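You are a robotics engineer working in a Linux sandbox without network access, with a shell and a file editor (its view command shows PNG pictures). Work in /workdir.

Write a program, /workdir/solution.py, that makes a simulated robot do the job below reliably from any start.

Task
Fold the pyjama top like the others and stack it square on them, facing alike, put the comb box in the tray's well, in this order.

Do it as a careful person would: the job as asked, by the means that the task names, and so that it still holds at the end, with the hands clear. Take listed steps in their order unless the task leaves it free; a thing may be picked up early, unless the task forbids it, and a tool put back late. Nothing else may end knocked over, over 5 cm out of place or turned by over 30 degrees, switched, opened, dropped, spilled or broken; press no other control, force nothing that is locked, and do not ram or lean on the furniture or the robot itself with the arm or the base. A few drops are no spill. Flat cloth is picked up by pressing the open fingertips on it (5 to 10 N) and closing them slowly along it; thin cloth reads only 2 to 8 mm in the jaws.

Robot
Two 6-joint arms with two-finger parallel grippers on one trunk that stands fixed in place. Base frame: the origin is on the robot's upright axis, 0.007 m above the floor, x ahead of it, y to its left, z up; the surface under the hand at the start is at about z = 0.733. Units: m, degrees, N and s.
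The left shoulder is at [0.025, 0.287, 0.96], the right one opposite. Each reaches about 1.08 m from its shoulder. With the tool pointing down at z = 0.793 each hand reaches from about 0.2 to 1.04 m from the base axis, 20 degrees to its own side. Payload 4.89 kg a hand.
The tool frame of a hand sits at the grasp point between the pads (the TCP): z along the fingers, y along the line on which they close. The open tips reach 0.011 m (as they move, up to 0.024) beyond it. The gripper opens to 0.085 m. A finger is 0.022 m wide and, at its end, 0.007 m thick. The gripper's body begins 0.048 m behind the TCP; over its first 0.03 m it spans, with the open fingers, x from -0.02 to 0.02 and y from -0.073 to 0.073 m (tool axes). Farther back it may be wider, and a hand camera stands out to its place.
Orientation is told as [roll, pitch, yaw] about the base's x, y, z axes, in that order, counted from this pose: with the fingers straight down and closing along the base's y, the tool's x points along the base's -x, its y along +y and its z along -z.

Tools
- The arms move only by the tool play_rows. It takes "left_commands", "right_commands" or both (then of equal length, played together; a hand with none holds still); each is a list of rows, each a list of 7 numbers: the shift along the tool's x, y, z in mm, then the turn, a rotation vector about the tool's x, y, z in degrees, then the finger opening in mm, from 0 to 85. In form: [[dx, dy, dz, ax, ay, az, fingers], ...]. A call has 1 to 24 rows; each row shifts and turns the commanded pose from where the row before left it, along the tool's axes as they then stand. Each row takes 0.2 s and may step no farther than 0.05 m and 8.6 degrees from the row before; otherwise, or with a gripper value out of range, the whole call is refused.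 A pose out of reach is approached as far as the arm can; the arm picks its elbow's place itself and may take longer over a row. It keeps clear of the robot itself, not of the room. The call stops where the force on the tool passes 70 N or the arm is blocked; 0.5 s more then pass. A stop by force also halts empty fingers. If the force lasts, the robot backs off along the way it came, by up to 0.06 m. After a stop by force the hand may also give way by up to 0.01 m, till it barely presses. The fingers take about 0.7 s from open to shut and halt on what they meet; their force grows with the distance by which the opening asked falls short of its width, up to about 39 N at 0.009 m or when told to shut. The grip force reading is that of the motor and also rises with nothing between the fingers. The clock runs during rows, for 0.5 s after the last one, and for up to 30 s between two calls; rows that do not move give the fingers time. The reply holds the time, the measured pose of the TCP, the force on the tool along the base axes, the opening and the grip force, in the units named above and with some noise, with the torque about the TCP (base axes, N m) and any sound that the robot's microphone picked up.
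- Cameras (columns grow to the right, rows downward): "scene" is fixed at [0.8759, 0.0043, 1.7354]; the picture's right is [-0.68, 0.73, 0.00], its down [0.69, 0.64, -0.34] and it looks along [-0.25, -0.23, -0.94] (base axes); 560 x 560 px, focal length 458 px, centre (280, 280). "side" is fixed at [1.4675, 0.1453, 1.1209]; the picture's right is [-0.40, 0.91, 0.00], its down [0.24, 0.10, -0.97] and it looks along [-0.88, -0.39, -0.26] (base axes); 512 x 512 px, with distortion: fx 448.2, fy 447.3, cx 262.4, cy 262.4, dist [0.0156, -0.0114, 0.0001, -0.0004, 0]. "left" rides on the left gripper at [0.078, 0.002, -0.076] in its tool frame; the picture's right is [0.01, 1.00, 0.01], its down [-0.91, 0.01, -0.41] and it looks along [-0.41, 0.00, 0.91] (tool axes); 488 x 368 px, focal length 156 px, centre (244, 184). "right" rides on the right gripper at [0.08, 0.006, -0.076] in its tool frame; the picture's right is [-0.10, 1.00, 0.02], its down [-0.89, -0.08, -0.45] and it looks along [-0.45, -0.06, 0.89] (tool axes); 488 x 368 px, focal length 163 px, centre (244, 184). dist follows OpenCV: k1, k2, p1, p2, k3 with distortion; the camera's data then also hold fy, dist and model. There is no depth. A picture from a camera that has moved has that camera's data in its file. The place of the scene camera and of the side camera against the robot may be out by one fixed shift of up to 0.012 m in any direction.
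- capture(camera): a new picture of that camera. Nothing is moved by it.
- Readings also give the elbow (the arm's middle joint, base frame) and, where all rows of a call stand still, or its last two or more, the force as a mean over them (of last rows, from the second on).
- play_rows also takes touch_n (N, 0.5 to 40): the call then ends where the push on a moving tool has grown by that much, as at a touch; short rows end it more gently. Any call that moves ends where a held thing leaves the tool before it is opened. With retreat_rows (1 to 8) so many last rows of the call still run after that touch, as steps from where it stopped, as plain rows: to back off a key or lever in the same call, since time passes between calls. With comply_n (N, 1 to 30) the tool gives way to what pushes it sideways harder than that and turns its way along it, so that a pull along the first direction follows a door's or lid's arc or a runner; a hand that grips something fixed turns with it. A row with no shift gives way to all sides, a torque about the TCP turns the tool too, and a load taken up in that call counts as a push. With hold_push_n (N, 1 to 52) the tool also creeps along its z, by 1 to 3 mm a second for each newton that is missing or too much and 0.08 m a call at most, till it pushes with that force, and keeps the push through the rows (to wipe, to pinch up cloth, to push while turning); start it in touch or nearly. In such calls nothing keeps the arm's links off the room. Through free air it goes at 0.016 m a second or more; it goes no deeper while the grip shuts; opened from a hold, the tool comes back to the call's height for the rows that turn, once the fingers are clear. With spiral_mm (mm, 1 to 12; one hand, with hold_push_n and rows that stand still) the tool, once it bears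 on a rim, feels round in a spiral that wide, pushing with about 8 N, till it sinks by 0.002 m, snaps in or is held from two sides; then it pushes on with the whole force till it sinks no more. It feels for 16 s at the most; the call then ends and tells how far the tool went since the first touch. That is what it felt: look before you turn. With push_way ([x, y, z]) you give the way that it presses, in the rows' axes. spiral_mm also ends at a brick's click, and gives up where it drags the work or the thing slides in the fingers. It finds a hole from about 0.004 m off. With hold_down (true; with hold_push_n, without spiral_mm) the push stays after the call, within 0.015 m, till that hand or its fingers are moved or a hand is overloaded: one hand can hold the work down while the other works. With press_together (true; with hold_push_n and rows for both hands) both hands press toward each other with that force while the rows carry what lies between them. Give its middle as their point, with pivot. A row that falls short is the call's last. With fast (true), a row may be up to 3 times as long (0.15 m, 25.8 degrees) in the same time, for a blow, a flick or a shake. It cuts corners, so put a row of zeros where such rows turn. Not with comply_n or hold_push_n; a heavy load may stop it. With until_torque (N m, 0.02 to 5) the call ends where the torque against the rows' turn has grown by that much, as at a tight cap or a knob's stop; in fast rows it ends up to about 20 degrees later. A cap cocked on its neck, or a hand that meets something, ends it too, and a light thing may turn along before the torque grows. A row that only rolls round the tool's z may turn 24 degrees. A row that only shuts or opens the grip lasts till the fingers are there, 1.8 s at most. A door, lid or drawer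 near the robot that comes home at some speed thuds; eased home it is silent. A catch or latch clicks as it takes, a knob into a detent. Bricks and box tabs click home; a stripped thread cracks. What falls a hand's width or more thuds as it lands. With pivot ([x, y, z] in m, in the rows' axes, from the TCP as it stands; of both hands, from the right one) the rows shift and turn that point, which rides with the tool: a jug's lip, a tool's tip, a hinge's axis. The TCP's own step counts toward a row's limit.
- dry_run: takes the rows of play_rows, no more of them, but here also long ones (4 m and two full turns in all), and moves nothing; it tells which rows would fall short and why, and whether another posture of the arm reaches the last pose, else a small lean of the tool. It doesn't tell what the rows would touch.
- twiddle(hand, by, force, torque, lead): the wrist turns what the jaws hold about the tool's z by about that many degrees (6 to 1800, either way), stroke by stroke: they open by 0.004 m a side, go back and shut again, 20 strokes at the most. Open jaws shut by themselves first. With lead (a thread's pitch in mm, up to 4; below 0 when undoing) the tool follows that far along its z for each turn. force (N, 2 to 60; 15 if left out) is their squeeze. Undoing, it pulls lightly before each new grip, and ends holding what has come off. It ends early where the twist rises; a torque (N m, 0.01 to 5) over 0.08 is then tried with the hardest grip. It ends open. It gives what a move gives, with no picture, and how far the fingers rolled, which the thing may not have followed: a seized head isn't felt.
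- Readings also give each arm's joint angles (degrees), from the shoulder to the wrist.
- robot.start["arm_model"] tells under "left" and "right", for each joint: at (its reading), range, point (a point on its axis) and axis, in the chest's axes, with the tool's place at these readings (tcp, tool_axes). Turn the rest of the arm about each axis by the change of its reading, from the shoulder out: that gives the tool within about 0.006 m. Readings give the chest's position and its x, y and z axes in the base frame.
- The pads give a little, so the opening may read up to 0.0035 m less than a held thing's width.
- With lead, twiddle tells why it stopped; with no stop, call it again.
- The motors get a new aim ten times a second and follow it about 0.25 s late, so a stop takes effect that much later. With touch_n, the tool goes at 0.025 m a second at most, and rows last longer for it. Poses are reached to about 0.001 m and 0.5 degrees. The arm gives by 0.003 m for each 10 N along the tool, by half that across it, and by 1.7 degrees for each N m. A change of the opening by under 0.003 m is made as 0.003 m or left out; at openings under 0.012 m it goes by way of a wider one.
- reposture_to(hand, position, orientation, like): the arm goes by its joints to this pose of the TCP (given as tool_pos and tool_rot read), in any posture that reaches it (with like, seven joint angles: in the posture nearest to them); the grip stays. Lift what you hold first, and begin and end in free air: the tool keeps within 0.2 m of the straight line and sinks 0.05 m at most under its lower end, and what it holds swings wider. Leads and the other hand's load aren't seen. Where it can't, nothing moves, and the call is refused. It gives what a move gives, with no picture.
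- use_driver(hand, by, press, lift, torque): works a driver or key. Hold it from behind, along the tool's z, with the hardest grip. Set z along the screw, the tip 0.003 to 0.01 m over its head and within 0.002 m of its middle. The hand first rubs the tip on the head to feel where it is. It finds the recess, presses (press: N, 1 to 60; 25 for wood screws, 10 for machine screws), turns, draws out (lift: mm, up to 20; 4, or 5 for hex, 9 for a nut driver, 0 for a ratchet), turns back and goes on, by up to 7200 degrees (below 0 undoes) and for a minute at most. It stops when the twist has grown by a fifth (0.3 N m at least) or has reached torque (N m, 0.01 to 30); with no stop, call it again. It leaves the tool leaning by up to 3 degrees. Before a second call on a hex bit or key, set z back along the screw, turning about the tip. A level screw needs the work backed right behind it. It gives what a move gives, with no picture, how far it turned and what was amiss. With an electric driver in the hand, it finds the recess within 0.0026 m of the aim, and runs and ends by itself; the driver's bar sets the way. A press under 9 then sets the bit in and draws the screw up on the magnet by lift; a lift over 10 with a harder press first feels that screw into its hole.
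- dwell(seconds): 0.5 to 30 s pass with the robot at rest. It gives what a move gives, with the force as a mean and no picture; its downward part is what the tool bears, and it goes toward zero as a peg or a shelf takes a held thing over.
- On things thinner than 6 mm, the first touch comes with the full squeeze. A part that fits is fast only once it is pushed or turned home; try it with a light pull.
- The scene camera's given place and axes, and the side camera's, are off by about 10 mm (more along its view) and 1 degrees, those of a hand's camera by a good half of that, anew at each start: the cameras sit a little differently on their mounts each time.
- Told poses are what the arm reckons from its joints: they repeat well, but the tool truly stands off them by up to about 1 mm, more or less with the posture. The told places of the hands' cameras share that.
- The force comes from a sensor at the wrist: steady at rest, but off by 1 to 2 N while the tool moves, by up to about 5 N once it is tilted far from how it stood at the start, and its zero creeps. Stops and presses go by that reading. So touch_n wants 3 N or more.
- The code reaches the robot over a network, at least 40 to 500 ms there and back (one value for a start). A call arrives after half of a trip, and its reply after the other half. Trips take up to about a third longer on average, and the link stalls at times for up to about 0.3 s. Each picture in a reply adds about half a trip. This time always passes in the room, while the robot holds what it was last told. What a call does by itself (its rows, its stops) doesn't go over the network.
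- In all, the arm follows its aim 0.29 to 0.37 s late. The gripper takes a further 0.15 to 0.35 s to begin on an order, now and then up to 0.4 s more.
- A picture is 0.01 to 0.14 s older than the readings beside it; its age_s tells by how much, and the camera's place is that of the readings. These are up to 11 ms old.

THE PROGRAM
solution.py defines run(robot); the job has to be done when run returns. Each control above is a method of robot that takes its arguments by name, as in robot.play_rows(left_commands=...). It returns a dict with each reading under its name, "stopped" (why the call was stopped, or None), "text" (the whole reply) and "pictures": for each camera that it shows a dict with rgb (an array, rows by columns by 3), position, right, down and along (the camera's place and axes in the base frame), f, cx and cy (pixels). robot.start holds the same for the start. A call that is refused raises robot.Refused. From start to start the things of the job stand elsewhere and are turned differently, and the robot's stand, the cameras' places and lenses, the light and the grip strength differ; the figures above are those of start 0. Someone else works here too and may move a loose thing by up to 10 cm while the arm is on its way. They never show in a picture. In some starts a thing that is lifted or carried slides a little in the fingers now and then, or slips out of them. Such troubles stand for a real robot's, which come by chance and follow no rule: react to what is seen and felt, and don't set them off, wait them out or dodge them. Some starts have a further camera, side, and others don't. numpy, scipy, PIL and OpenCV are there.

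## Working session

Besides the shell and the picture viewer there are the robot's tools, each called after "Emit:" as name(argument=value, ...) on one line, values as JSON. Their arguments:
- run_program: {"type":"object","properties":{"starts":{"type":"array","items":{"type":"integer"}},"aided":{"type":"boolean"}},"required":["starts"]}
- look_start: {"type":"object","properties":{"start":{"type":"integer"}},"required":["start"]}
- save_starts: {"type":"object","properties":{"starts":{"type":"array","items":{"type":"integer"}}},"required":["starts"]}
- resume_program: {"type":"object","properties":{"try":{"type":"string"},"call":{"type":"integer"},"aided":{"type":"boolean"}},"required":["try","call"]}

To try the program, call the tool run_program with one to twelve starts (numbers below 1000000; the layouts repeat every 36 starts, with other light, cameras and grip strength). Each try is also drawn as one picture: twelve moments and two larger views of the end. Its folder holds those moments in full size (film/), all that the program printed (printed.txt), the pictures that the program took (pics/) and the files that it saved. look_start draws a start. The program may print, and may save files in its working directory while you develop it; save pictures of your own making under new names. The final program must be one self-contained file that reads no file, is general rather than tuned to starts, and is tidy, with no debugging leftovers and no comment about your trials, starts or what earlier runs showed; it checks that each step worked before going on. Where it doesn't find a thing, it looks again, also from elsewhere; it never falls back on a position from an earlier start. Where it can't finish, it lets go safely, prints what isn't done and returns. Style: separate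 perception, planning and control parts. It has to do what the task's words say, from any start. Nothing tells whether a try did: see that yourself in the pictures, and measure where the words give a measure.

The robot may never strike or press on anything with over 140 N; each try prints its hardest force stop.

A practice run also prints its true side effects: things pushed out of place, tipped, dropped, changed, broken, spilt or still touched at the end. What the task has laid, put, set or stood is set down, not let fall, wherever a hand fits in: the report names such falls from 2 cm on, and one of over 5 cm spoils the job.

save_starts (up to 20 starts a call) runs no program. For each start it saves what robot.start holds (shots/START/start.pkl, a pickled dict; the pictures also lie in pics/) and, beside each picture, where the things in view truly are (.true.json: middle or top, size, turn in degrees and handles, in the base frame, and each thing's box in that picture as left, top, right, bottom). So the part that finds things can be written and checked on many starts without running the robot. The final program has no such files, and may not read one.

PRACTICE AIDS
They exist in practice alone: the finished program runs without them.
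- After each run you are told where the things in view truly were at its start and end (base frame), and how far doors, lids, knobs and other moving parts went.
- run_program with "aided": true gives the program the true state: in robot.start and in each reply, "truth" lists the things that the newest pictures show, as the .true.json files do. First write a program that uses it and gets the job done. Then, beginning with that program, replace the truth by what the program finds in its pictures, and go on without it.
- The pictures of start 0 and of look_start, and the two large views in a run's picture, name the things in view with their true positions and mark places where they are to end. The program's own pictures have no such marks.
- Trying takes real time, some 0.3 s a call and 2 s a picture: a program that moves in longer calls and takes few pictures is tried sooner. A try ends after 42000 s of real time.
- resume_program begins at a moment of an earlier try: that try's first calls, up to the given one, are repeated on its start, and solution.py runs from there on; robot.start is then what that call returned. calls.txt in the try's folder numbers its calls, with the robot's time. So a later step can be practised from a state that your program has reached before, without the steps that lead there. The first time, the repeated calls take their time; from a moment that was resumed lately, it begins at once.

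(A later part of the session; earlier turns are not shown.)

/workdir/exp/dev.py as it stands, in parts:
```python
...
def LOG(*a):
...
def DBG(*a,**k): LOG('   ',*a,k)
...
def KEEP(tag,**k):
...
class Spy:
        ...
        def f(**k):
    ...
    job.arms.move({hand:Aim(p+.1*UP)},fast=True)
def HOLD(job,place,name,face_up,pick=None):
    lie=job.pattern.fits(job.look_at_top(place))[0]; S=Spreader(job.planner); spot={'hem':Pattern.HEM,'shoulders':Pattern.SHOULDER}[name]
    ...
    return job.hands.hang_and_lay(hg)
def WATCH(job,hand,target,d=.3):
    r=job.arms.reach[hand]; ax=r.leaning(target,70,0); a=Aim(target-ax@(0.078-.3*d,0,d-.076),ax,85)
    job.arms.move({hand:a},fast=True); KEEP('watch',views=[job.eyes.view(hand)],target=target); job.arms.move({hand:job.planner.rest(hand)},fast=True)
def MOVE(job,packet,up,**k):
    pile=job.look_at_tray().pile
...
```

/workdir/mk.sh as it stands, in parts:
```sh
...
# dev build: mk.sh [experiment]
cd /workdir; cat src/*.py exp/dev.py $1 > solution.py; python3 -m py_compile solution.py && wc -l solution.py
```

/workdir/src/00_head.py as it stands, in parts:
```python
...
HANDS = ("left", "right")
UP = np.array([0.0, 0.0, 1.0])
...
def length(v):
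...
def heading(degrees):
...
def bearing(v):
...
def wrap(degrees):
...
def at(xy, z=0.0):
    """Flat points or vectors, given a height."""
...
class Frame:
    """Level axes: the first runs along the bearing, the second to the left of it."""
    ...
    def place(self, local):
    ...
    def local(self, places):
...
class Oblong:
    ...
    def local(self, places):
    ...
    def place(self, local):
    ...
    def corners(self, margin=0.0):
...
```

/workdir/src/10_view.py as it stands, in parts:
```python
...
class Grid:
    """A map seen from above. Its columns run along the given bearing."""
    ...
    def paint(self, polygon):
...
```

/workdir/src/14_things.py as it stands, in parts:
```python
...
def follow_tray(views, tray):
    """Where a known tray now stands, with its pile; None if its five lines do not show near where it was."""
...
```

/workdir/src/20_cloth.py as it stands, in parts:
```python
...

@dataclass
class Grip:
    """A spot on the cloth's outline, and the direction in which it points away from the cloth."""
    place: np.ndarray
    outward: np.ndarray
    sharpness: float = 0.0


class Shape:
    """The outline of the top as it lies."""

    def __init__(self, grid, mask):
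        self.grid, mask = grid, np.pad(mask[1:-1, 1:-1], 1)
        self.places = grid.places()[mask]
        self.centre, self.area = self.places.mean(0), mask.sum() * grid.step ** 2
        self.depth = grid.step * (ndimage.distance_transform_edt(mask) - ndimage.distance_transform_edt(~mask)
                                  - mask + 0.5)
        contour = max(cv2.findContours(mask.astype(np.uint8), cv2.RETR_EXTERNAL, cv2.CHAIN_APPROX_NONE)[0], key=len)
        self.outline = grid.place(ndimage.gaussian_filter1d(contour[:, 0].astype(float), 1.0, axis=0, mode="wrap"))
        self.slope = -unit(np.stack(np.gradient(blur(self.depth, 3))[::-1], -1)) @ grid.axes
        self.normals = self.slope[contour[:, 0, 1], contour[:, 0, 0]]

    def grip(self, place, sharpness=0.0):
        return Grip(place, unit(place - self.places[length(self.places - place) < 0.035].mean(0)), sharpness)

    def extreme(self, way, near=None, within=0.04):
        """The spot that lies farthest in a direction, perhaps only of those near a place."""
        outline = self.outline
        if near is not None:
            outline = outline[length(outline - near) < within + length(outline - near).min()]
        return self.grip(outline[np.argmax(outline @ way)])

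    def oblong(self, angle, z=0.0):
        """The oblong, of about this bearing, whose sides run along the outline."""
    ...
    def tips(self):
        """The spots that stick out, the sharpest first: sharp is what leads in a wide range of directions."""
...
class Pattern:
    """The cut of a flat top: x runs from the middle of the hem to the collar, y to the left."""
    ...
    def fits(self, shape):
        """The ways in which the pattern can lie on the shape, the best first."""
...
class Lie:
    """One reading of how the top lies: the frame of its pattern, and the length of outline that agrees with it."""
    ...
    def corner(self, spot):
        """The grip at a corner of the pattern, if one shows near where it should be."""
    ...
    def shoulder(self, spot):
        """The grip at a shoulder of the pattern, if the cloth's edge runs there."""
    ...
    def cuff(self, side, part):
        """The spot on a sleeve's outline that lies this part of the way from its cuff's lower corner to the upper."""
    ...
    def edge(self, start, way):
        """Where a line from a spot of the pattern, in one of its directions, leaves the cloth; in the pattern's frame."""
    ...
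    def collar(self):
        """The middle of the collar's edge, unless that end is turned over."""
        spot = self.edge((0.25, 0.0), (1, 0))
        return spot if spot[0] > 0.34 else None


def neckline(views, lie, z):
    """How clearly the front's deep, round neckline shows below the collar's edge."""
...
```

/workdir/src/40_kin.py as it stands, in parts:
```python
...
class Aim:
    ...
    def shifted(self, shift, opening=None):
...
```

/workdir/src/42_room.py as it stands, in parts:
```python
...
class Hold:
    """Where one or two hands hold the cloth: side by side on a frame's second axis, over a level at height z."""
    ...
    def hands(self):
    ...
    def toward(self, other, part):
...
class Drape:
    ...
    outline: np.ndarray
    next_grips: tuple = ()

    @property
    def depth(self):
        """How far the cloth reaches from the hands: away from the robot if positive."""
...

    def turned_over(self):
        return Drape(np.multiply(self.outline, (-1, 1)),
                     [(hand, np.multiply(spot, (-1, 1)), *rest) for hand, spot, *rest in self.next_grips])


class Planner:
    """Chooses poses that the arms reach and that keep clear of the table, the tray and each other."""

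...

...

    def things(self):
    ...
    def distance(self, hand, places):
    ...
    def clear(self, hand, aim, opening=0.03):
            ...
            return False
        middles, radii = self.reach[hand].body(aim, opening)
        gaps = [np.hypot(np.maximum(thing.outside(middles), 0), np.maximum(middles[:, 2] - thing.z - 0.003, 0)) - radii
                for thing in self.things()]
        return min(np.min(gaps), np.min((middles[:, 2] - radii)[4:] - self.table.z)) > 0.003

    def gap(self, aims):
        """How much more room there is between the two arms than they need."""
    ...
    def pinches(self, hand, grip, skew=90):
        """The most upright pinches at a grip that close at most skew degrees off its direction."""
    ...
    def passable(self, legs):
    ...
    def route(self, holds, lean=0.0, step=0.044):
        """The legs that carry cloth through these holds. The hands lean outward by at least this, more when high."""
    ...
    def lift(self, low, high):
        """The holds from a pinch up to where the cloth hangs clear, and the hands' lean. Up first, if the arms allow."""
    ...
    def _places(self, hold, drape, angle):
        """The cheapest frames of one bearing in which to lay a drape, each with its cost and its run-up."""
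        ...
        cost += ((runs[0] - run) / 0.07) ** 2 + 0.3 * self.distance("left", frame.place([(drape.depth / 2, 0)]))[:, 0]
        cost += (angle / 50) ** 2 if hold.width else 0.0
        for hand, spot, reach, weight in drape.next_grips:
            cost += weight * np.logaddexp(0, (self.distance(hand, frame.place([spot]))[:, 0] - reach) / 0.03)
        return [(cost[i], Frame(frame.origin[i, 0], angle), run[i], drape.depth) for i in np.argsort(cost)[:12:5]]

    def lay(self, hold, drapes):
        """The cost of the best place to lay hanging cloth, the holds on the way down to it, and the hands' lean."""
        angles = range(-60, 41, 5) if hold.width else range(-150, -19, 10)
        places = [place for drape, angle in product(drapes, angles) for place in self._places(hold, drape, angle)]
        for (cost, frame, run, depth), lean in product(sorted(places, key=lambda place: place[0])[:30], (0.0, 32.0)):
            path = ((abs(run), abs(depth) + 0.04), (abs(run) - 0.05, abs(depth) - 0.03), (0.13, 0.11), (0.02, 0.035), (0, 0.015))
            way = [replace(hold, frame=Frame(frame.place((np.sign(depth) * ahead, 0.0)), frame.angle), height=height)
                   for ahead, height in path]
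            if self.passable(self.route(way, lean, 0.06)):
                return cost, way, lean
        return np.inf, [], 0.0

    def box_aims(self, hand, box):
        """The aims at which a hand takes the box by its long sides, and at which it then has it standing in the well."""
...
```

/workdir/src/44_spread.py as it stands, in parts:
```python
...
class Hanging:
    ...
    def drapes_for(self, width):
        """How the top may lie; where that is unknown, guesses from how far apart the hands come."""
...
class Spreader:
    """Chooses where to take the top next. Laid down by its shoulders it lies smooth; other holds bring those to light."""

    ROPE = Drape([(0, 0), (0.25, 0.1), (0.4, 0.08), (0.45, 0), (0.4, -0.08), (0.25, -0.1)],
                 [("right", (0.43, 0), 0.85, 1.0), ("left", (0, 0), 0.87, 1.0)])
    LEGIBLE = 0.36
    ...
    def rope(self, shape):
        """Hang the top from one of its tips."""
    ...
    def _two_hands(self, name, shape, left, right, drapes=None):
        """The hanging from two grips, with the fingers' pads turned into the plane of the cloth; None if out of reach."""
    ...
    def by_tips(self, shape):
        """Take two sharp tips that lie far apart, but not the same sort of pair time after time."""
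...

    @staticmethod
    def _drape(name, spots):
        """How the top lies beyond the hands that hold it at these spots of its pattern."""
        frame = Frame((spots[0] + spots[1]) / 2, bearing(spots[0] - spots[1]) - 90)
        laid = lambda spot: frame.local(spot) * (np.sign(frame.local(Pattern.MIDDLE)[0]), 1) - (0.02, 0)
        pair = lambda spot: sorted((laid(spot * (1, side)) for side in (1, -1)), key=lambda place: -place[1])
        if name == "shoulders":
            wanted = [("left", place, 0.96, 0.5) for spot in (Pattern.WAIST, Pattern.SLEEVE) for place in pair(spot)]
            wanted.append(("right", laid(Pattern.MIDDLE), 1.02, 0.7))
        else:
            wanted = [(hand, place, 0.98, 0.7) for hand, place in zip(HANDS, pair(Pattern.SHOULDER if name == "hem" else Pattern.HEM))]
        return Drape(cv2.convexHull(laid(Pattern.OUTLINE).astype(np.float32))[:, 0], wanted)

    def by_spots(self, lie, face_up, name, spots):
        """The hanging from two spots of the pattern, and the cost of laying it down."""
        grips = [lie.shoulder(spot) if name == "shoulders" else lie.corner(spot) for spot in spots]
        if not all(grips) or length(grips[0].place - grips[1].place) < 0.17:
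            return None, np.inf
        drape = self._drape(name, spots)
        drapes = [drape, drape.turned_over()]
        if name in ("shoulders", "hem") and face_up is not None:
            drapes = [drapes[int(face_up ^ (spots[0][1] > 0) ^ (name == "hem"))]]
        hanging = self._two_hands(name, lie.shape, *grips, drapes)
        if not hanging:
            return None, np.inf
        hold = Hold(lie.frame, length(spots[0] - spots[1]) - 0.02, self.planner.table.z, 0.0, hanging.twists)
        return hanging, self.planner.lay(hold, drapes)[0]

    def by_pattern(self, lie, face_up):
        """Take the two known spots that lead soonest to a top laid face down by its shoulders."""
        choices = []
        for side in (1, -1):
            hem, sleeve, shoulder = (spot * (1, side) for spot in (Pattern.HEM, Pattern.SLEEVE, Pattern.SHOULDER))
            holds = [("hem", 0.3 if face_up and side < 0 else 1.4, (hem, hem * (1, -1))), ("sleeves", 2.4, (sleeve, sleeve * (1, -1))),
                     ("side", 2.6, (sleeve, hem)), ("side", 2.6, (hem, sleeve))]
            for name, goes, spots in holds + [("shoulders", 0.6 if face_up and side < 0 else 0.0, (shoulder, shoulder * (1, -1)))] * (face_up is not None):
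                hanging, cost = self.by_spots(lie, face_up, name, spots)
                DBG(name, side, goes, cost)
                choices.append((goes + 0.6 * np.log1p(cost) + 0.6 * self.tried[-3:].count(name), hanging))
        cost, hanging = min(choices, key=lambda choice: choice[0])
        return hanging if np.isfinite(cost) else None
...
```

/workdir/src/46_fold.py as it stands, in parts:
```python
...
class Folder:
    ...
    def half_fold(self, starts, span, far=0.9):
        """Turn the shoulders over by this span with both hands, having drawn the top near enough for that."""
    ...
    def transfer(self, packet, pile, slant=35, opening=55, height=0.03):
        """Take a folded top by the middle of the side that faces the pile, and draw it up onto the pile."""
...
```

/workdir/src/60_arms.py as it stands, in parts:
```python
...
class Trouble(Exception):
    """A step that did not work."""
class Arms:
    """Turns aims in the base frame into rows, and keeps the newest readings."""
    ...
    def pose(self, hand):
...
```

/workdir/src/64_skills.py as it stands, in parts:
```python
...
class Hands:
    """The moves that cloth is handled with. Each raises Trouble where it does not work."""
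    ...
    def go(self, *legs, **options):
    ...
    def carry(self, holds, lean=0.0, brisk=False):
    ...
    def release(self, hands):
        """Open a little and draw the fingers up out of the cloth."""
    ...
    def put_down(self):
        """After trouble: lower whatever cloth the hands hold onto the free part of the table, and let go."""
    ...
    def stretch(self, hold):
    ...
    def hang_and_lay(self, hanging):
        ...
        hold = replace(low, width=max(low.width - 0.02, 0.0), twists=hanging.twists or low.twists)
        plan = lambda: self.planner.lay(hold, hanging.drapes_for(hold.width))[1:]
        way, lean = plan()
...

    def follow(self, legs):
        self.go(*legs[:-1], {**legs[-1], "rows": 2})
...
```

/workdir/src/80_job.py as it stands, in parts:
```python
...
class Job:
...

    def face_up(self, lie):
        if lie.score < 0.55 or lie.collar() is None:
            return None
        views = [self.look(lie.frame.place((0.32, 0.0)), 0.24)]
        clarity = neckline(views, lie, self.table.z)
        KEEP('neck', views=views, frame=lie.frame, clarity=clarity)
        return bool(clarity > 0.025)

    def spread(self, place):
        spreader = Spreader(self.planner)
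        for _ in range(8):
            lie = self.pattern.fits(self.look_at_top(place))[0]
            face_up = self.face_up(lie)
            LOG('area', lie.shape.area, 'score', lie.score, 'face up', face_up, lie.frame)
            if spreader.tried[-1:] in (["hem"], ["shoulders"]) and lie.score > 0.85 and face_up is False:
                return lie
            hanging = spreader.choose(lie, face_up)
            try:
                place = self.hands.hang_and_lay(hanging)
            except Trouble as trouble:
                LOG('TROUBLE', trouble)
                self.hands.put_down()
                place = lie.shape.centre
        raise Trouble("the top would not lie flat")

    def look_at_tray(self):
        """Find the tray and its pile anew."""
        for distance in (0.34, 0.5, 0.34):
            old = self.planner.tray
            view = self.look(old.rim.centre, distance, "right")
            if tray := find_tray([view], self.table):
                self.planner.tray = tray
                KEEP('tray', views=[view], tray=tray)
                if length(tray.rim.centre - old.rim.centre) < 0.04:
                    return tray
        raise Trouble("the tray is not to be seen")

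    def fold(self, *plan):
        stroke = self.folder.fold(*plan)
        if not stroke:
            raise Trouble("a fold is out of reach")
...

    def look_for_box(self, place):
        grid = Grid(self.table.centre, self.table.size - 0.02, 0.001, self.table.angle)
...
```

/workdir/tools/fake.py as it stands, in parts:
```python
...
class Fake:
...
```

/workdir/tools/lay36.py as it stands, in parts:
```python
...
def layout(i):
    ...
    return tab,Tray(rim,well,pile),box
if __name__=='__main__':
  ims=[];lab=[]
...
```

View /workdir/view/a.png

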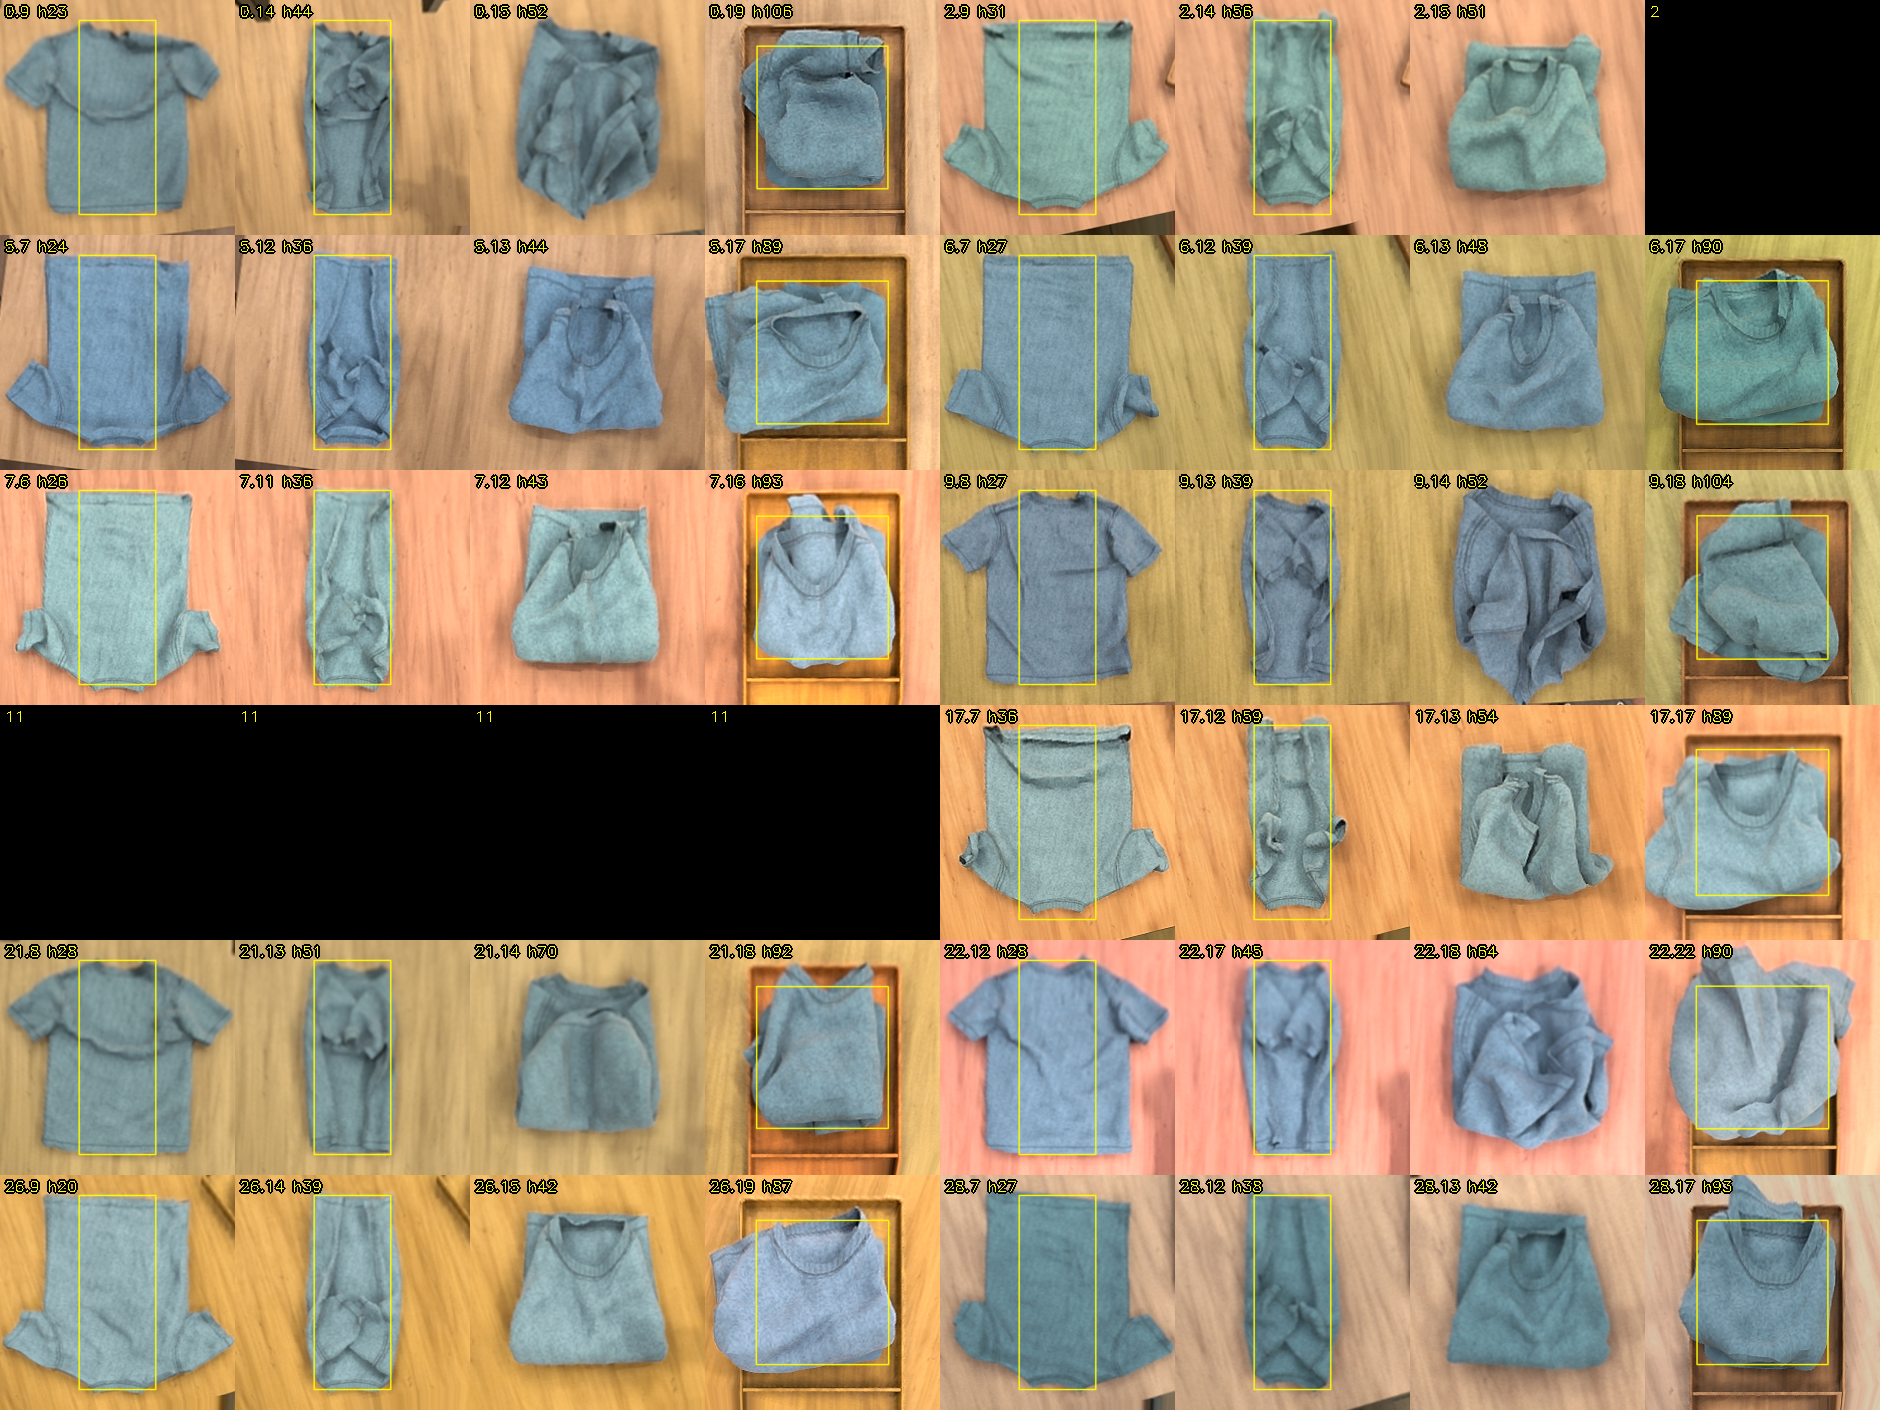

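View /workdir/start0/pics/000_scene.png

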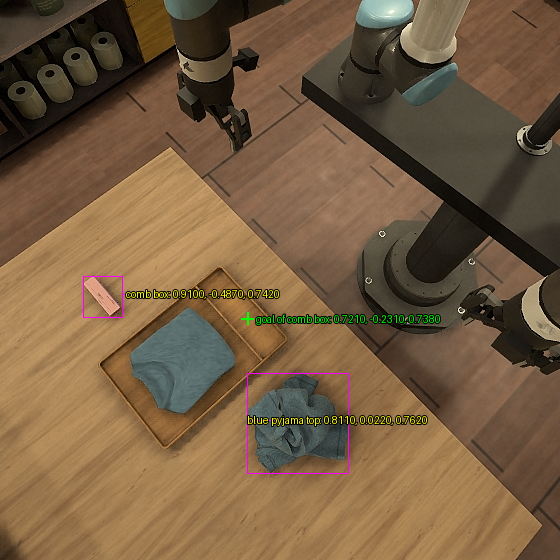

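```bash
cd /workdir && python3 - <<'EOF'
import re
def sub(f,a,b):
    s=open(f).read(); assert a in s,(f,a); open(f,'w').write(s.replace(a,b))
sub('src/40_kin.py','opening)\nclass Reach','opening)\n\n\nclass Reach')
sub('src/40_kin.py','roll)\n\n\n\n    def yaw','roll)\n\n    def yaw')
sub('src/42_room.py','''    next_grips: tuple = ()

''','''    next_grips: tuple = ()
    angles: tuple = tuple(range(-60, 41, 5))

''')
sub('src/42_room.py','''for hand, spot, *rest in self.next_grips])''','''for hand, spot, *rest in self.next_grips], self.angles)''')
sub('src/42_room.py','''        cost += (angle / 50) ** 2 if hold.width else 0.0
''','''        cost += ((abs(angle) - min(map(abs, drape.angles))) / 50) ** 2 if hold.width else 0.0
''')
sub('src/42_room.py','''        angles = range(-60, 41, 5) if hold.width else range(-150, -19, 10)
        places = [place for drape, angle in product(drapes, angles) for place in self._places(hold, drape, angle)]
''','''        places = [place for drape in drapes for angle in drape.angles for place in self._places(hold, drape, angle)]
''')
sub('src/44_spread.py','''("left", (0, 0), 0.87, 1.0)])''','''("left", (0, 0), 0.87, 1.0)], tuple(range(-150, -19, 10)))''')
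EOF
cat > tools/f4.py <<'EOF'
# turn lay + swapped pick-up over the layouts
from lay36 import *
lib.DBG=lib.LOG=lambda *a,**k:None; lib.PEEK=lambda h:None
PAT=Pattern()
def ideal(f):
    g=Grid(f.place((.19,0)),.7,.002); return Lie(Shape(g,g.paint(f.place(Pattern.OUTLINE))),f,1.)
if __name__=='__main__':
 for i in eval(sys.argv[1]):
    tab,tray,box=layout(i); o=''
    for angs in(range(-100,-79,5),range(80,101,5)):
        R=Fake(); arms=Arms(R); P=Planner(arms.reach,tab,tray,box); H=Hands(arms,P); S=Spreader(P)
        hold=Hold(Frame(np.zeros(2),0),.23,tab.z,0,{'left':-90,'right':90}); d=Spreader._drape('shoulders',(Pattern.SHOULDER,Pattern.SHOULDER*(1,-1)))
        d=replace(d,next_grips=[('left',(0,-.12),.95,.7),('right',(0,.12),.95,.7)],angles=angs)
        c,way,_=P.lay(hold,[d,d.turned_over()])
        if not way: o+=' | none'; continue
        fr=way[-1].frame; sg=np.sign(fr.local(way[0].frame.origin)[0]); f=Frame(fr.place((.32*sg,0)),fr.angle+180*(sg>0)); lie=ideal(f)
        sp=[Pattern.SHOULDER*(1,s) for s in(sg,-sg)]; g=[lie.shoulder(s) for s in sp]
        hg=S._two_hands('x',lie.shape,*g)
        o+=' | %.1f %s %d %d R%.2f %s'%(c,fr.origin.round(2),fr.angle,sg,P.distance('right',g[1].place),hg and [round(100*p.cost) for p in hg.pinches.values()])
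    print(i,o,' L-pile %.2f'%P.distance('left',tray.pile.place((-.08,.06))))
EOF
cd tools && python3 f4.py 'range(36)'
```

```text
0  | none | 7.6 [ 0.81 -0.03] 85 1 R0.73 None  L-pile 0.97
1  | none | 4.2 [ 0.81 -0.09] 80 1 R0.71 None  L-pile 1.00Traceback (most recent call last):
  File "/workdir/tools/f4.py", line 18, in <module>
    hg=S._two_hands('x',lie.shape,*g)
  File "/workdir/src/44_spread.py", line 45, in _two_hands
    frame = Frame((left.place + right.place) / 2, wrap(bearing(left.place - right.place) - 90))
                   ^^^^^^^^^^
AttributeError: 'NoneType' object has no attribute 'place'
```

```bash
cd /workdir/tools && cat > f5.py <<'EOF'
from f4 import *
tab,tray,box=layout(0); R=Fake(); arms=Arms(R); P=Planner(arms.reach,tab,tray,box)
for w in(.23,.28,.40):
  print('w',w)
  for ang in(-100,-90,-80,-70,-60,60,70,80,90,100):
    o=[]
    for y in(-.2,-.1,0,.1,.2,.3,.4):
        best=-1
        for lean,tl,tr in product((0,32),(-90,90),(-90,90)):
            h=Hold(Frame(np.array([.82,y]),ang),w,tab.z,0,{'left':tl,'right':tr}); best=max(best,P.gap(P.route([h],lean)[0]))
        o.append(round(1000*best))
    print(ang,o)
EOF
python3 f5.py; python3 - <<'EOF'
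import sys; sys.path.insert(0,'/workdir/tools')
from f4 import *
o=[]
for i in range(36):
    tab,tray,box=layout(i); P=Planner(Arms(Fake()).reach,tab,tray,box); o.append('%d:%.2f'%(i,P.distance('left',tray.pile.place((-.08,.06)))))
print(*o)
EOF
python3 lay36.py
```

```text
w 0.23
-100 [-17, -30, -9, -23, -6, 54, 61]
-90 [10, 8, 10, -2, -10, 57, 61]
-80 [38, 44, 30, 16, 3, 54, 70]
-70 [68, 69, 54, 37, 21, 49, 77]
-60 [98, 94, 78, 61, 43, 53, 95]
60 [43, 61, 78, 94, 98, 111, 115]
70 [22, 37, 54, 69, 68, 82, 93]
80 [3, 16, 30, 44, 38, 52, 63]
90 [-10, -2, 10, 8, 10, 23, 34]
100 [-6, -23, -9, -30, -17, -5, 6]
w 0.28
-100 [13, 0, 25, 12, 0, 33, 26]
-90 [39, 24, 41, 30, 17, 38, 32]
-80 [67, 54, 61, 47, 35, 48, 28]
-70 [97, 100, 84, 68, 53, 65, 40]
-60 [127, 125, 109, 91, 74, 81, 60]
60 [74, 92, 109, 125, 127, 141, 151]
70 [53, 68, 84, 100, 97, 111, 123]
80 [35, 47, 61, 54, 67, 81, 93]
90 [17, 30, 41, 24, 39, 52, 63]
100 [0, 12, 25, 0, 13, 25, 36]
w 0.4
-100 [116, 105, 55, 20, 2, -1, 13]
-90 [137, 125, 88, 53, 31, 14, 1]
-80 [161, 147, 129, 96, 70, 44, 18]
-70 [186, 172, 170, 142, 113, 82, 49]
-60 [214, 202, 200, 185, 157, 124, 88]
60 [158, 185, 201, 202, 214, 228, 238]
70 [113, 142, 170, 172, 186, 199, 210]
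80 [70, 96, 129, 147, 161, 173, 183]
90 [31, 53, 89, 125, 137, 148, 158]
100 [2, 20, 55, 105, 116, 126, 135]
0:0.97 1:1.00 2:1.03 3:1.02 4:0.97 5:1.02 6:0.94 7:0.95 8:0.92 9:1.01 10:0.95 11:1.08 12:0.88 13:0.96 14:0.96 15:1.02 16:1.02 17:1.00 18:0.91 19:0.98 20:0.88 21:0.92 22:1.03 23:0.97 24:1.00 25:0.96 26:0.90 27:0.99 28:0.90 29:0.87 30:0.93 31:0.83 32:0.89 33:0.92 34:0.92 35:0.84
```

View /workdir/view/a.png

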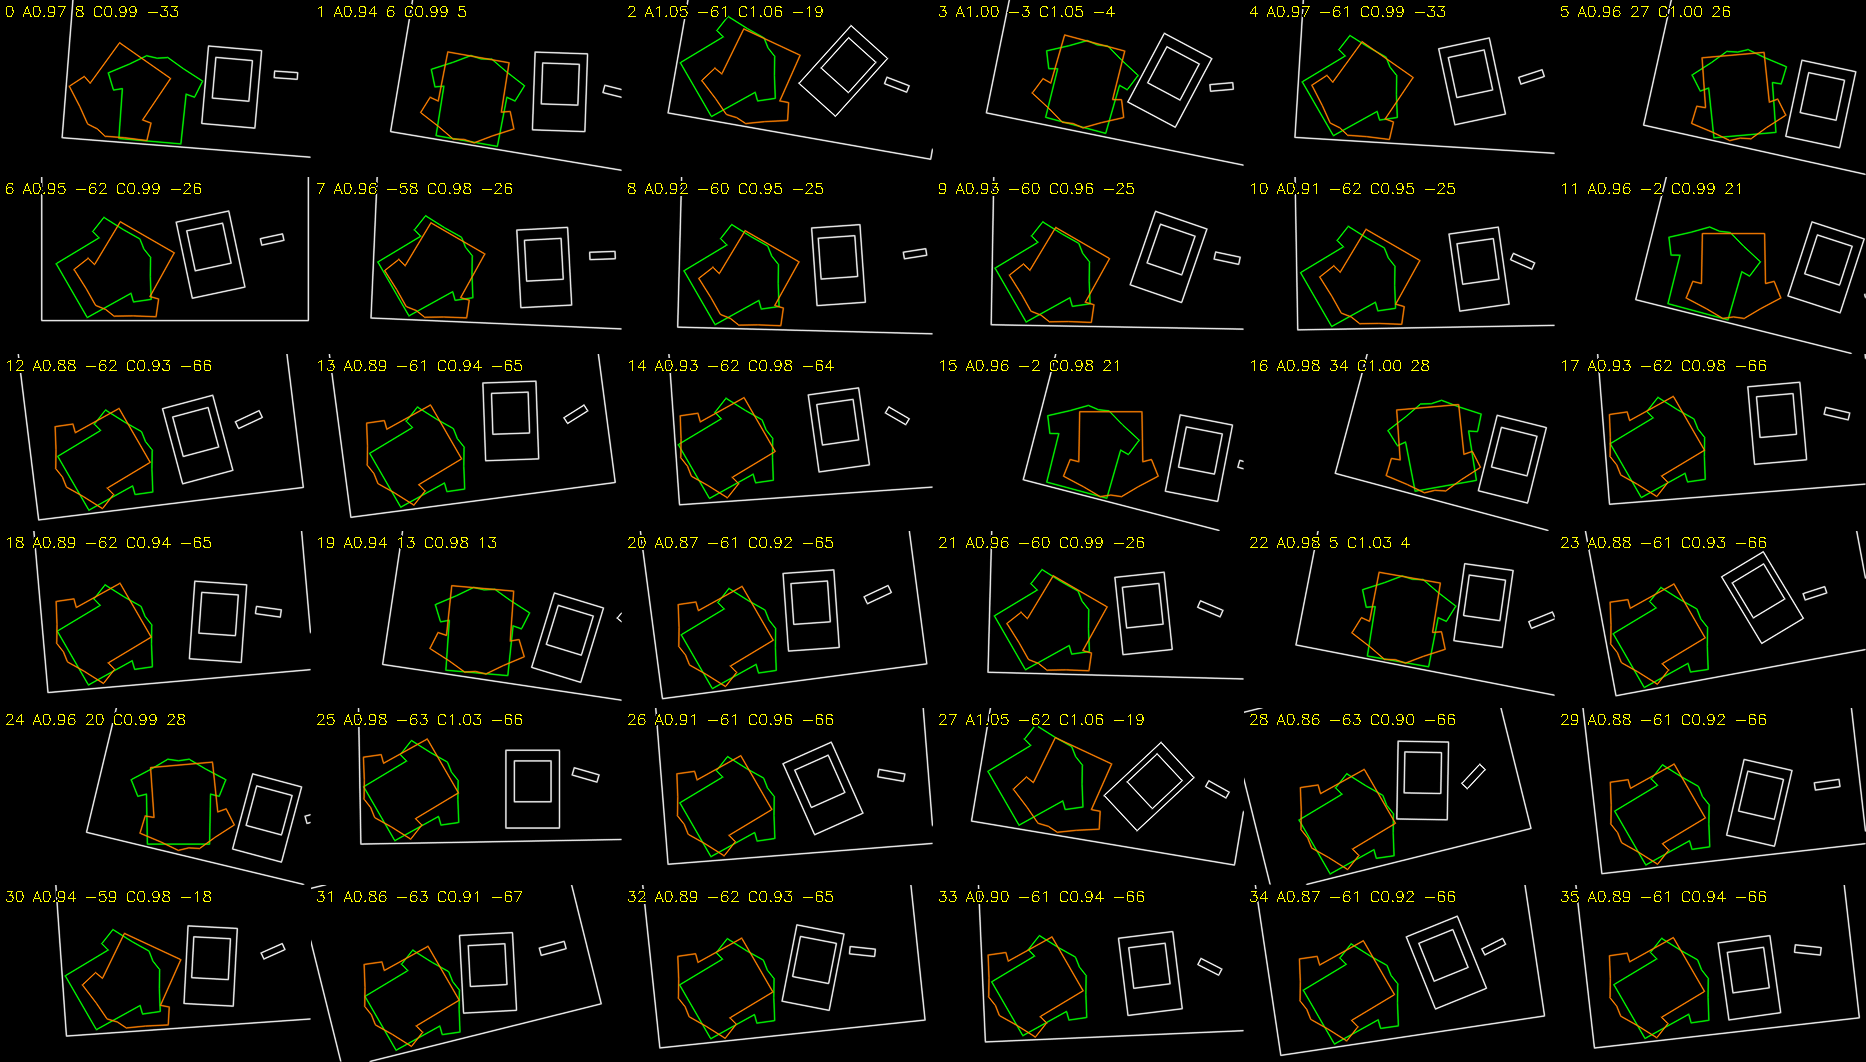

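```bash
cd /workdir && cat > tools/ed.py <<'EOF'
def sub(f,a,b):
    f='/workdir/'+f; s=open(f).read(); assert s.count(a)==1,(f,a,s.count(a)); open(f,'w').write(s.replace(a,b))
def between(f,a,b,new):
    "replace from a up to (not including) b; b=None: to the end"
    f='/workdir/'+f; s=open(f).read(); i=s.index(a); j=len(s) if b is None else s.index(b,i+1); open(f,'w').write(s[:i]+new+s[j:])
EOF
cd tools && python3 - <<'EOF'
from ed import *
between('src/42_room.py','@dataclass\nclass Drape','class Planner','''@dataclass
class Drape:
    """How held cloth will lie in its hold's frame, and the bearings that this frame may have.

    The next grips are spots to be in reach then: (hand, spot, reach, weight). The next hold's bearing differs by turn.
    """
    outline: np.ndarray
    next_grips: tuple = ()
    turn: float = 0.0
    face_up: object = None
    angles: range = range(-70, 51, 5)

    @property
    def depth(self):
        """How far the cloth reaches from the hands: away from the robot if positive."""
        return max(np.asarray(self.outline)[:, 0], key=abs)

    def turned_over(self):
        return Drape(np.multiply(self.outline, (-1, 1)),
                     [(hand, np.multiply(spot, (-1, 1)), *rest) for hand, spot, *rest in self.next_grips],
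                     -self.turn, None if self.face_up is None else not self.face_up, self.angles)


@dataclass
class Laying:
    """The holds on the way down to where hanging cloth is laid as a drape, and the hands' lean."""
    cost: float
    holds: list
    lean: float
    drape: Drape


''')
sub('src/42_room.py',"((abs(angle) - min(map(abs, drape.angles))) / 50) ** 2","(wrap(angle + drape.turn) / 50) ** 2")
sub('src/42_room.py',"run[i], drape.depth) for","run[i], drape) for")
between('src/42_room.py','    def lay(self','    def box_aims','''    def lay(self, hold, drapes):
        """The best way to lay hanging cloth as one of these drapes, if there is any."""
        places = [place for drape in drapes for angle in drape.angles for place in self._places(hold, drape, angle)]
        for (cost, frame, run, drape), lean in product(sorted(places, key=lambda place: place[0])[:40], (0.0, 32.0)):
            depth = abs(drape.depth)
            path = ((abs(run), depth + 0.04), (abs(run) - 0.05, depth - 0.03), (0.13, 0.11), (0.02, 0.035), (0, 0.015))
            holds = [replace(hold, frame=Frame(frame.place((np.sign(drape.depth) * ahead, 0.0)), frame.angle), height=height)
                     for ahead, height in path]
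            if self.passable(self.route(holds, lean, 0.06)):
                return Laying(cost, holds, lean, drape)
        return None

''')
sub('src/44_spread.py',"tuple(range(-150, -19, 10)))","angles=range(-150, -19, 10))")
between('src/44_spread.py','    @staticmethod\n    def _drape',None,'''    @staticmethod
    def _drapes(name, spots, face_up):
        """How the top may come to lie when the left and the right hand hold it at these spots of its pattern."""
        frame = Frame((spots[0] + spots[1]) / 2, bearing(spots[0] - spots[1]) - 90)
        beyond = np.sign(frame.local(Pattern.MIDDLE)[0])
        laid = lambda spot: frame.local(spot) * (beyond, 1) - (0.02, 0)
        pair = lambda spot: [laid(spot * (1, side)) for side in ((1, -1) if face_up else (-1, 1))]
        outline = cv2.convexHull(laid(Pattern.OUTLINE).astype(np.float32))[:, 0]
        if name == "last":
            wanted = [("left", place, 0.96, 0.5) for place in pair(Pattern.WAIST) + pair(Pattern.SLEEVE)]
            return [Drape(outline, wanted + [("right", laid(Pattern.MIDDLE), 1.02, 0.7)], face_up=False)]
        if face_up is None:
            places = sorted(pair(Pattern.SHOULDER if name == "hem" else Pattern.HEM), key=lambda place: -place[1])
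            drape = Drape(outline, [(hand, place, 0.98, 0.7) for hand, place in zip(HANDS, places)])
        else:
            drape = Drape(outline, [(hand, place, 0.98, 0.7) for hand, place in zip(HANDS, pair(Pattern.SHOULDER))],
                          beyond * wrap(180 * (not face_up) - frame.angle), face_up ^ bool(beyond < 0))
        return [drape, drape.turned_over()]

    def by_spots(self, lie, face_up, name, spots):
        """The hanging from two spots of the pattern, and the way to lay it down."""
        grips = [lie.shoulder(spot) if name in ("shoulders", "last") else lie.corner(spot) for spot in spots]
        if not all(grips) or length(grips[0].place - grips[1].place) < 0.17:
            return None, None
        hanging = self._two_hands(name, lie.shape, *grips, self._drapes(name, spots, face_up))
        if not hanging:
            return None, None
        hold = Hold(lie.frame, length(spots[0] - spots[1]) - 0.02, self.planner.table.z, 0.0, hanging.twists)
        return hanging, self.planner.lay(hold, hanging.drapes)

    def by_pattern(self, lie, face_up):
        """Take the two known spots that lead soonest to the last hold: by the shoulders, the front toward the robot."""
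        choices = []
        for side in (1, -1):
            hem, sleeve, shoulder = (spot * (1, side) for spot in (Pattern.HEM, Pattern.SLEEVE, Pattern.SHOULDER))
            holds = [("hem", 1.4, (hem, hem * (1, -1))), ("sleeves", 2.3, (sleeve, sleeve * (1, -1))),
                     ("side", 2.4, (sleeve, hem)), ("side", 2.4, (hem, sleeve))]
            if lie.shows_collar():
                holds.append((*(("last", 0.0) if face_up == (side > 0) else ("shoulders", 1.3)), (shoulder, shoulder * (1, -1))))
            for name, goes, spots in holds:
                hanging, laying = self.by_spots(lie, face_up, name, spots)
                if laying:
                    askew = abs(wrap(laying.holds[-1].frame.angle + laying.drape.turn))
                    DBG(name, side, goes, laying.cost, askew)
                    choices.append((goes + max(askew - 65, 0) / 40 + 0.6 * np.log1p(laying.cost)
                                    + 0.6 * self.tried[-3:].count(name), hanging))
        return min(choices, key=lambda choice: choice[0], default=(0, None))[1]

    def choose(self, lie, face_up):
        hanging = self.by_pattern(lie, face_up) if lie.score > self.LEGIBLE else None
        if not hanging and lie.shape.area > 0.038 and self.tried[-3:] != ["tips"] * 3:
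            hanging = self.by_tips(lie.shape)
        hanging = hanging or self.rope(lie.shape)
        self.tried.append(hanging.name if hanging else "nothing")
        return hanging
''')
sub('src/20_cloth.py','''        """The middle of the collar's edge, unless that end is turned over."""
        spot = self.edge((0.25, 0.0), (1, 0))
        return spot if spot[0] > 0.34 else None
''','''        """The middle of the collar's edge."""
        return self.edge((0.25, 0.0), (1, 0))

    def shows_collar(self):
        return self.score > 0.55 and self.collar()[0] > 0.34
''')
between('src/64_skills.py','        plan = lambda: self.planner.lay','    def follow','''        laying = self.plan_laying(hanging, hold)
        hold = replace(laying.holds[-1].toward(laying.holds[0], 0.3), height=0.5 if hold.width else 0.56)
        self.carry(*self.planner.lift(low, hold), brisk=True)
        poses = {hand: self.arms.pose(hand) for hand in hold.hands}
        self.go(*[{hand: pose.shifted(-drop * UP) for hand, pose in poses.items()} for drop in (0.09, 0) * 2], fast=True)
        if hold.width:
            hold = replace(hold, width=self.stretch(hold))
            laying = self.plan_laying(hanging, hold)
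        LOG('lay', hanging.name, laying.holds[-1].frame, hold.width, 'run', length(laying.holds[0].frame.origin - laying.holds[-1].frame.origin), laying.drape.depth, laying.cost)
        self.carry([hold, replace(laying.holds[0], height=laying.holds[0].height + 0.04)] + laying.holds, laying.lean)
        self.release(hold.hands)
        return laying

    def plan_laying(self, hanging, hold):
        if laying := self.planner.lay(hold, hanging.drapes_for(hold.width)):
            return laying
        raise Trouble("there is no room to lay the top")

''')
between('src/80_job.py','    def face_up','    def look_for_box','''    def face_up(self, lie):
        views = [self.look(lie.frame.place((0.32, 0.0)), 0.24)]
        clarity = neckline(views, lie, self.table.z)
        KEEP('neck', views=views, frame=lie.frame, clarity=clarity)
        return bool(clarity > 0.025)

    def spread(self, place):
        spreader, face_up = Spreader(self.planner), None
        for _ in range(12):
            lie = self.pattern.fits(self.look_at_top(place))[0]
            LOG('expected', face_up)
            face_up = self.face_up(lie) if lie.shows_collar() else face_up
            LOG('area', lie.shape.area, 'score', lie.score, 'face up', face_up, lie.frame)
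            if spreader.tried[-1:] == ["last"] and lie.score > 0.85 and lie.shows_collar() and not face_up:
                return lie
            hanging = spreader.choose(lie, face_up)
            try:
                laying = self.hands.hang_and_lay(hanging)
                place, face_up = laying.holds[-1].frame.place((laying.drape.depth / 2, 0.0)), laying.drape.face_up
            except Trouble as trouble:
                LOG('TROUBLE', trouble)
                self.hands.put_down()
                place, face_up = lie.shape.centre, None
        raise Trouble("the top would not lie flat")

    def look_at_tray(self):
        """See whether the tray still stands where it did."""
        for distance in (0.4, 0.5, 0.4):
            old = self.planner.tray
            view = self.look(old.rim.centre, distance, "right")
            tray = follow_tray([view], old)
            KEEP('tray', views=[view], tray=tray)
            if tray and length(tray.rim.corners() - old.rim.corners()).max() < 0.006:
                return view
            self.planner.tray = tray or old
        raise Trouble("the tray is not to be seen")

    def fold(self, lie, start, end, height):
        stroke = self.folder.fold(*lie.frame.place([start, end]), height)
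        if not stroke:
            raise Trouble("a fold is out of reach")
        LOG('fold', list(stroke.pinches), start, end, stroke.cost)
        self.hands.stroke(stroke)
        return replace(lie, shape=self.look_at_top(lie.frame.place(Pattern.MIDDLE), 0.33, 0.005))

    def fold_sides(self, lie, width, x=0.125, part=0.4):
        for side in (1, -1):
            mirrored = lambda spot: (spot[0], side * (width - abs(spot[1])))
            seam = lie.edge((x, 0.0), (0, side))
            lie = self.fold(lie, seam, mirrored(seam), 0.012)
            if (cuff := lie.cuff(side, part)) is not None:
                lie = self.fold(lie, cuff, mirrored(part * Pattern.SLEEVE + (1 - part) * Pattern.CUFF), 0.016)
        return lie

    def fold_in_half(self, lie, far=0.93, over=0.0):
        hem, collar = lie.edge((0.1, 0.0), (-1, 0)), lie.collar()
        middle = np.mean([lie.edge((collar[0] - 0.04, 0.0), (0, side))[1] for side in (1, -1)])
        starts = np.array([lie.edge((0.3, middle + aside), (1, 0)) for aside in (-0.056, 0.056)])
        LOG('half', hem, collar, starts)
        stroke = self.folder.half_fold(lie.frame.place(starts), (hem[0] - starts[:, 0].mean() - over) * heading(lie.frame.angle), far)
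        if not stroke:
            raise Trouble("a fold is out of reach")
        self.hands.stroke(stroke)
        end = np.mean([aim.tips[:2] for aim in stroke.legs[-1].values()], axis=0)
        return self.look_at_top(end - 0.08 * stroke.off, 0.33, 0.014).oblong(bearing(stroke.off))

''')
between('exp/dev.py','def HOLD','def WATCH','')
between('exp/dev.py','def MOVE',None,'''def SHOWPILE(job):
    pile=job.planner.tray.pile
    KEEP('pile',views=[job.look(pile.centre,.33,'right')],pile=pile)
    WATCH(job,'right',at(pile.centre,pile.z+.1),.26)
def MOVE(job,packet,**k):
    pile=job.planner.tray.pile
    s=job.folder.transfer(packet,pile,**k); LOG('transfer',k,packet,pile,s and (list(s.pinches),s.cost))
    job.hands.stroke(s); SHOWPILE(job)
''')
EOF
cat > f4.py <<'EOF'
# ideal spreading from a flat top of either parity, over the layouts
from lay36 import *
lib.DBG=lib.LOG=lambda *a,**k:None; lib.PEEK=lambda h:None
PAT=Pattern()
def ideal(f):
    g=Grid(f.place((.19,0)),.7,.002); return Lie(Shape(g,g.paint(f.place(Pattern.OUTLINE))),f,1.)
def one(i):
    tab,tray,box=layout(i); P=Planner(Arms(Fake()).reach,tab,tray,box); S=Spreader(P)
    hold=Hold(Frame(np.zeros(2),0),.26,tab.z,0,{'left':-90,'right':90}); L=P.lay(hold,S._drapes('hem',(Pattern.HEM,Pattern.HEM*(1,-1)),None))
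    fr=L.holds[-1].frame; sg=np.sign(L.drape.depth); f=Frame(fr.origin,fr.angle+180*(sg<0)); up=bool(sg<0); o=''
    for n in range(7):
        hg=S.choose(ideal(f),up); g=np.array([hg.pinches[h].aim.tips[:2] for h in hg.pinches]); 
        if len(g)<2 or not hg.drapes: o+=' '+hg.name; break
        a=Frame(g.mean(0),wrap(bearing(g[0]-g[1])-90)); L=P.lay(Hold(a,length(g[0]-g[1]),tab.z,0,hg.twists),hg.drapes); b=L.holds[-1].frame
        m=(1,1) if L.drape.face_up==up else (-1,1); p=b.place(a.local(f.place([(0,0),(1,0)]))*m); f=Frame(p[0],bearing(p[1]-p[0])); up=L.drape.face_up
        o+=' %s %d>%d%s c%.1f'%(hg.name,a.angle,b.angle,'+' if L.drape.depth>0 else '-',L.cost)
        if hg.name=='last': o+=' %s %d'%(up,f.angle); break
    return str(i)+o
if __name__=='__main__':
    from multiprocessing import Pool
    print(*Pool().map(one,eval(sys.argv[1])),sep='\n')
EOF
nproc; time OMP_NUM_THREADS=1 OPENBLAS_NUM_THREADS=1 python3 f4.py 'range(36)'
```

```text
2
0 hem -10>-70+ c7.2 side 5>-70+ c1.3 last 33>-10+ c1.2 False 170
1 hem -4>-70+ c7.3 side 5>-70+ c2.9 last 33>-10+ c1.4 False 170
2 side 84>-20+ c10.8 hem 55>-20- c4.8 last -19>-20+ c4.0 False 159
3 hem -14>-70+ c10.8 side 5>-70+ c5.6 last 33>-15+ c2.9 False 165
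4 hem -10>-70+ c7.3 side 5>-70+ c1.1 last 33>-10+ c1.2 False 170
5 side -104>-10- c2.2 last 65>-10+ c1.9 False 170
6 side 84>-65+ c4.2 hem 10>-20- c0.5 last -19>-15+ c1.4 False 164
7 hem -10>-70+ c7.0 side 5>-70+ c1.1 last 33>-10+ c1.1 False 170
8 hem -10>-70+ c6.8 side 5>-70+ c0.8 last 33>-5+ c0.7 False 175
9 hem -4>-70+ c6.7 side 5>-70+ c0.8 last 33>-10+ c0.8 False 170
10 hem -4>-70+ c6.2 side 5>-70+ c0.8 last 33>-5+ c0.7 False 175
11 side -104>-10- c2.2 last 65>-10+ c1.8 False 170
12 side -90>-70+ c0.8 last 33>-10+ c0.9 False 170
13 side -90>-70+ c0.8 last 33>-10+ c1.0 False 170
14 hem -10>-70+ c7.3 side 5>-70+ c0.8 last 33>-15+ c1.1 False 165
15 side -104>-15- c1.9 last 60>-5+ c1.7 False 175
16 hem 0>-70+ c9.8 side 5>-20+ c4.7 sleeves 84>0+ c0.3 last 0>-5+ c2.4 False 174
17 hem -10>-70+ c7.3 side 5>-70+ c0.8 last 33>-15+ c1.1 False 165
18 hem -4>-70+ c6.7 side 5>-70+ c0.7 last 33>-10+ c0.6 False 170
19 side -104>-60- c0.6 last 15>-10+ c1.2 False 170
20 side -90>-70+ c0.8 last 33>-10+ c1.0 False 170
21 side 89>-65+ c4.1 hem 10>-15- c0.5 last -14>-10+ c1.3 False 169
22 hem -10>-70+ c10.3 side 5>-20+ c5.8 side -19>-70+ c5.8 last 33>-10+ c2.7 False 170
23 side 94>-70+ c2.5 last 5>-10+ c0.8 False 170
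24 side -104>-10- c2.2 last 65>-10+ c1.8 False 170
25 hem -20>-70+ c8.6 side 5>-70+ c1.6 last 33>-15+ c2.1 False 165
26 side -90>-70+ c0.8 last 33>-15+ c1.3 False 165
27 side 78>-20+ c11.2 hem 56>-25- c3.9 last -25>-25+ c4.2 False 155
28 side -90>-70+ c0.9 last 33>-10+ c1.1 False 170
29 side -85>-70+ c0.7 last 33>-15+ c0.8 False 165
30 side 89>-65+ c3.3 hem 10>-15- c0.4 last -14>-15+ c1.1 False 164
31 side -90>-70+ c1.0 last 33>-10+ c1.3 False 170
32 side -90>-70+ c0.8 last 33>-15+ c1.2 False 165
33 hem -4>-70+ c6.8 side 5>-70+ c0.7 last 33>-5+ c0.6 False 175
34 side -85>-70+ c0.7 last 33>-5+ c0.8 False 175
35 side -90>-70+ c0.8 last 33>-15+ c1.2 False 165
real	1m42.286s
user	3m1.734s
sys	0m0.126s
```

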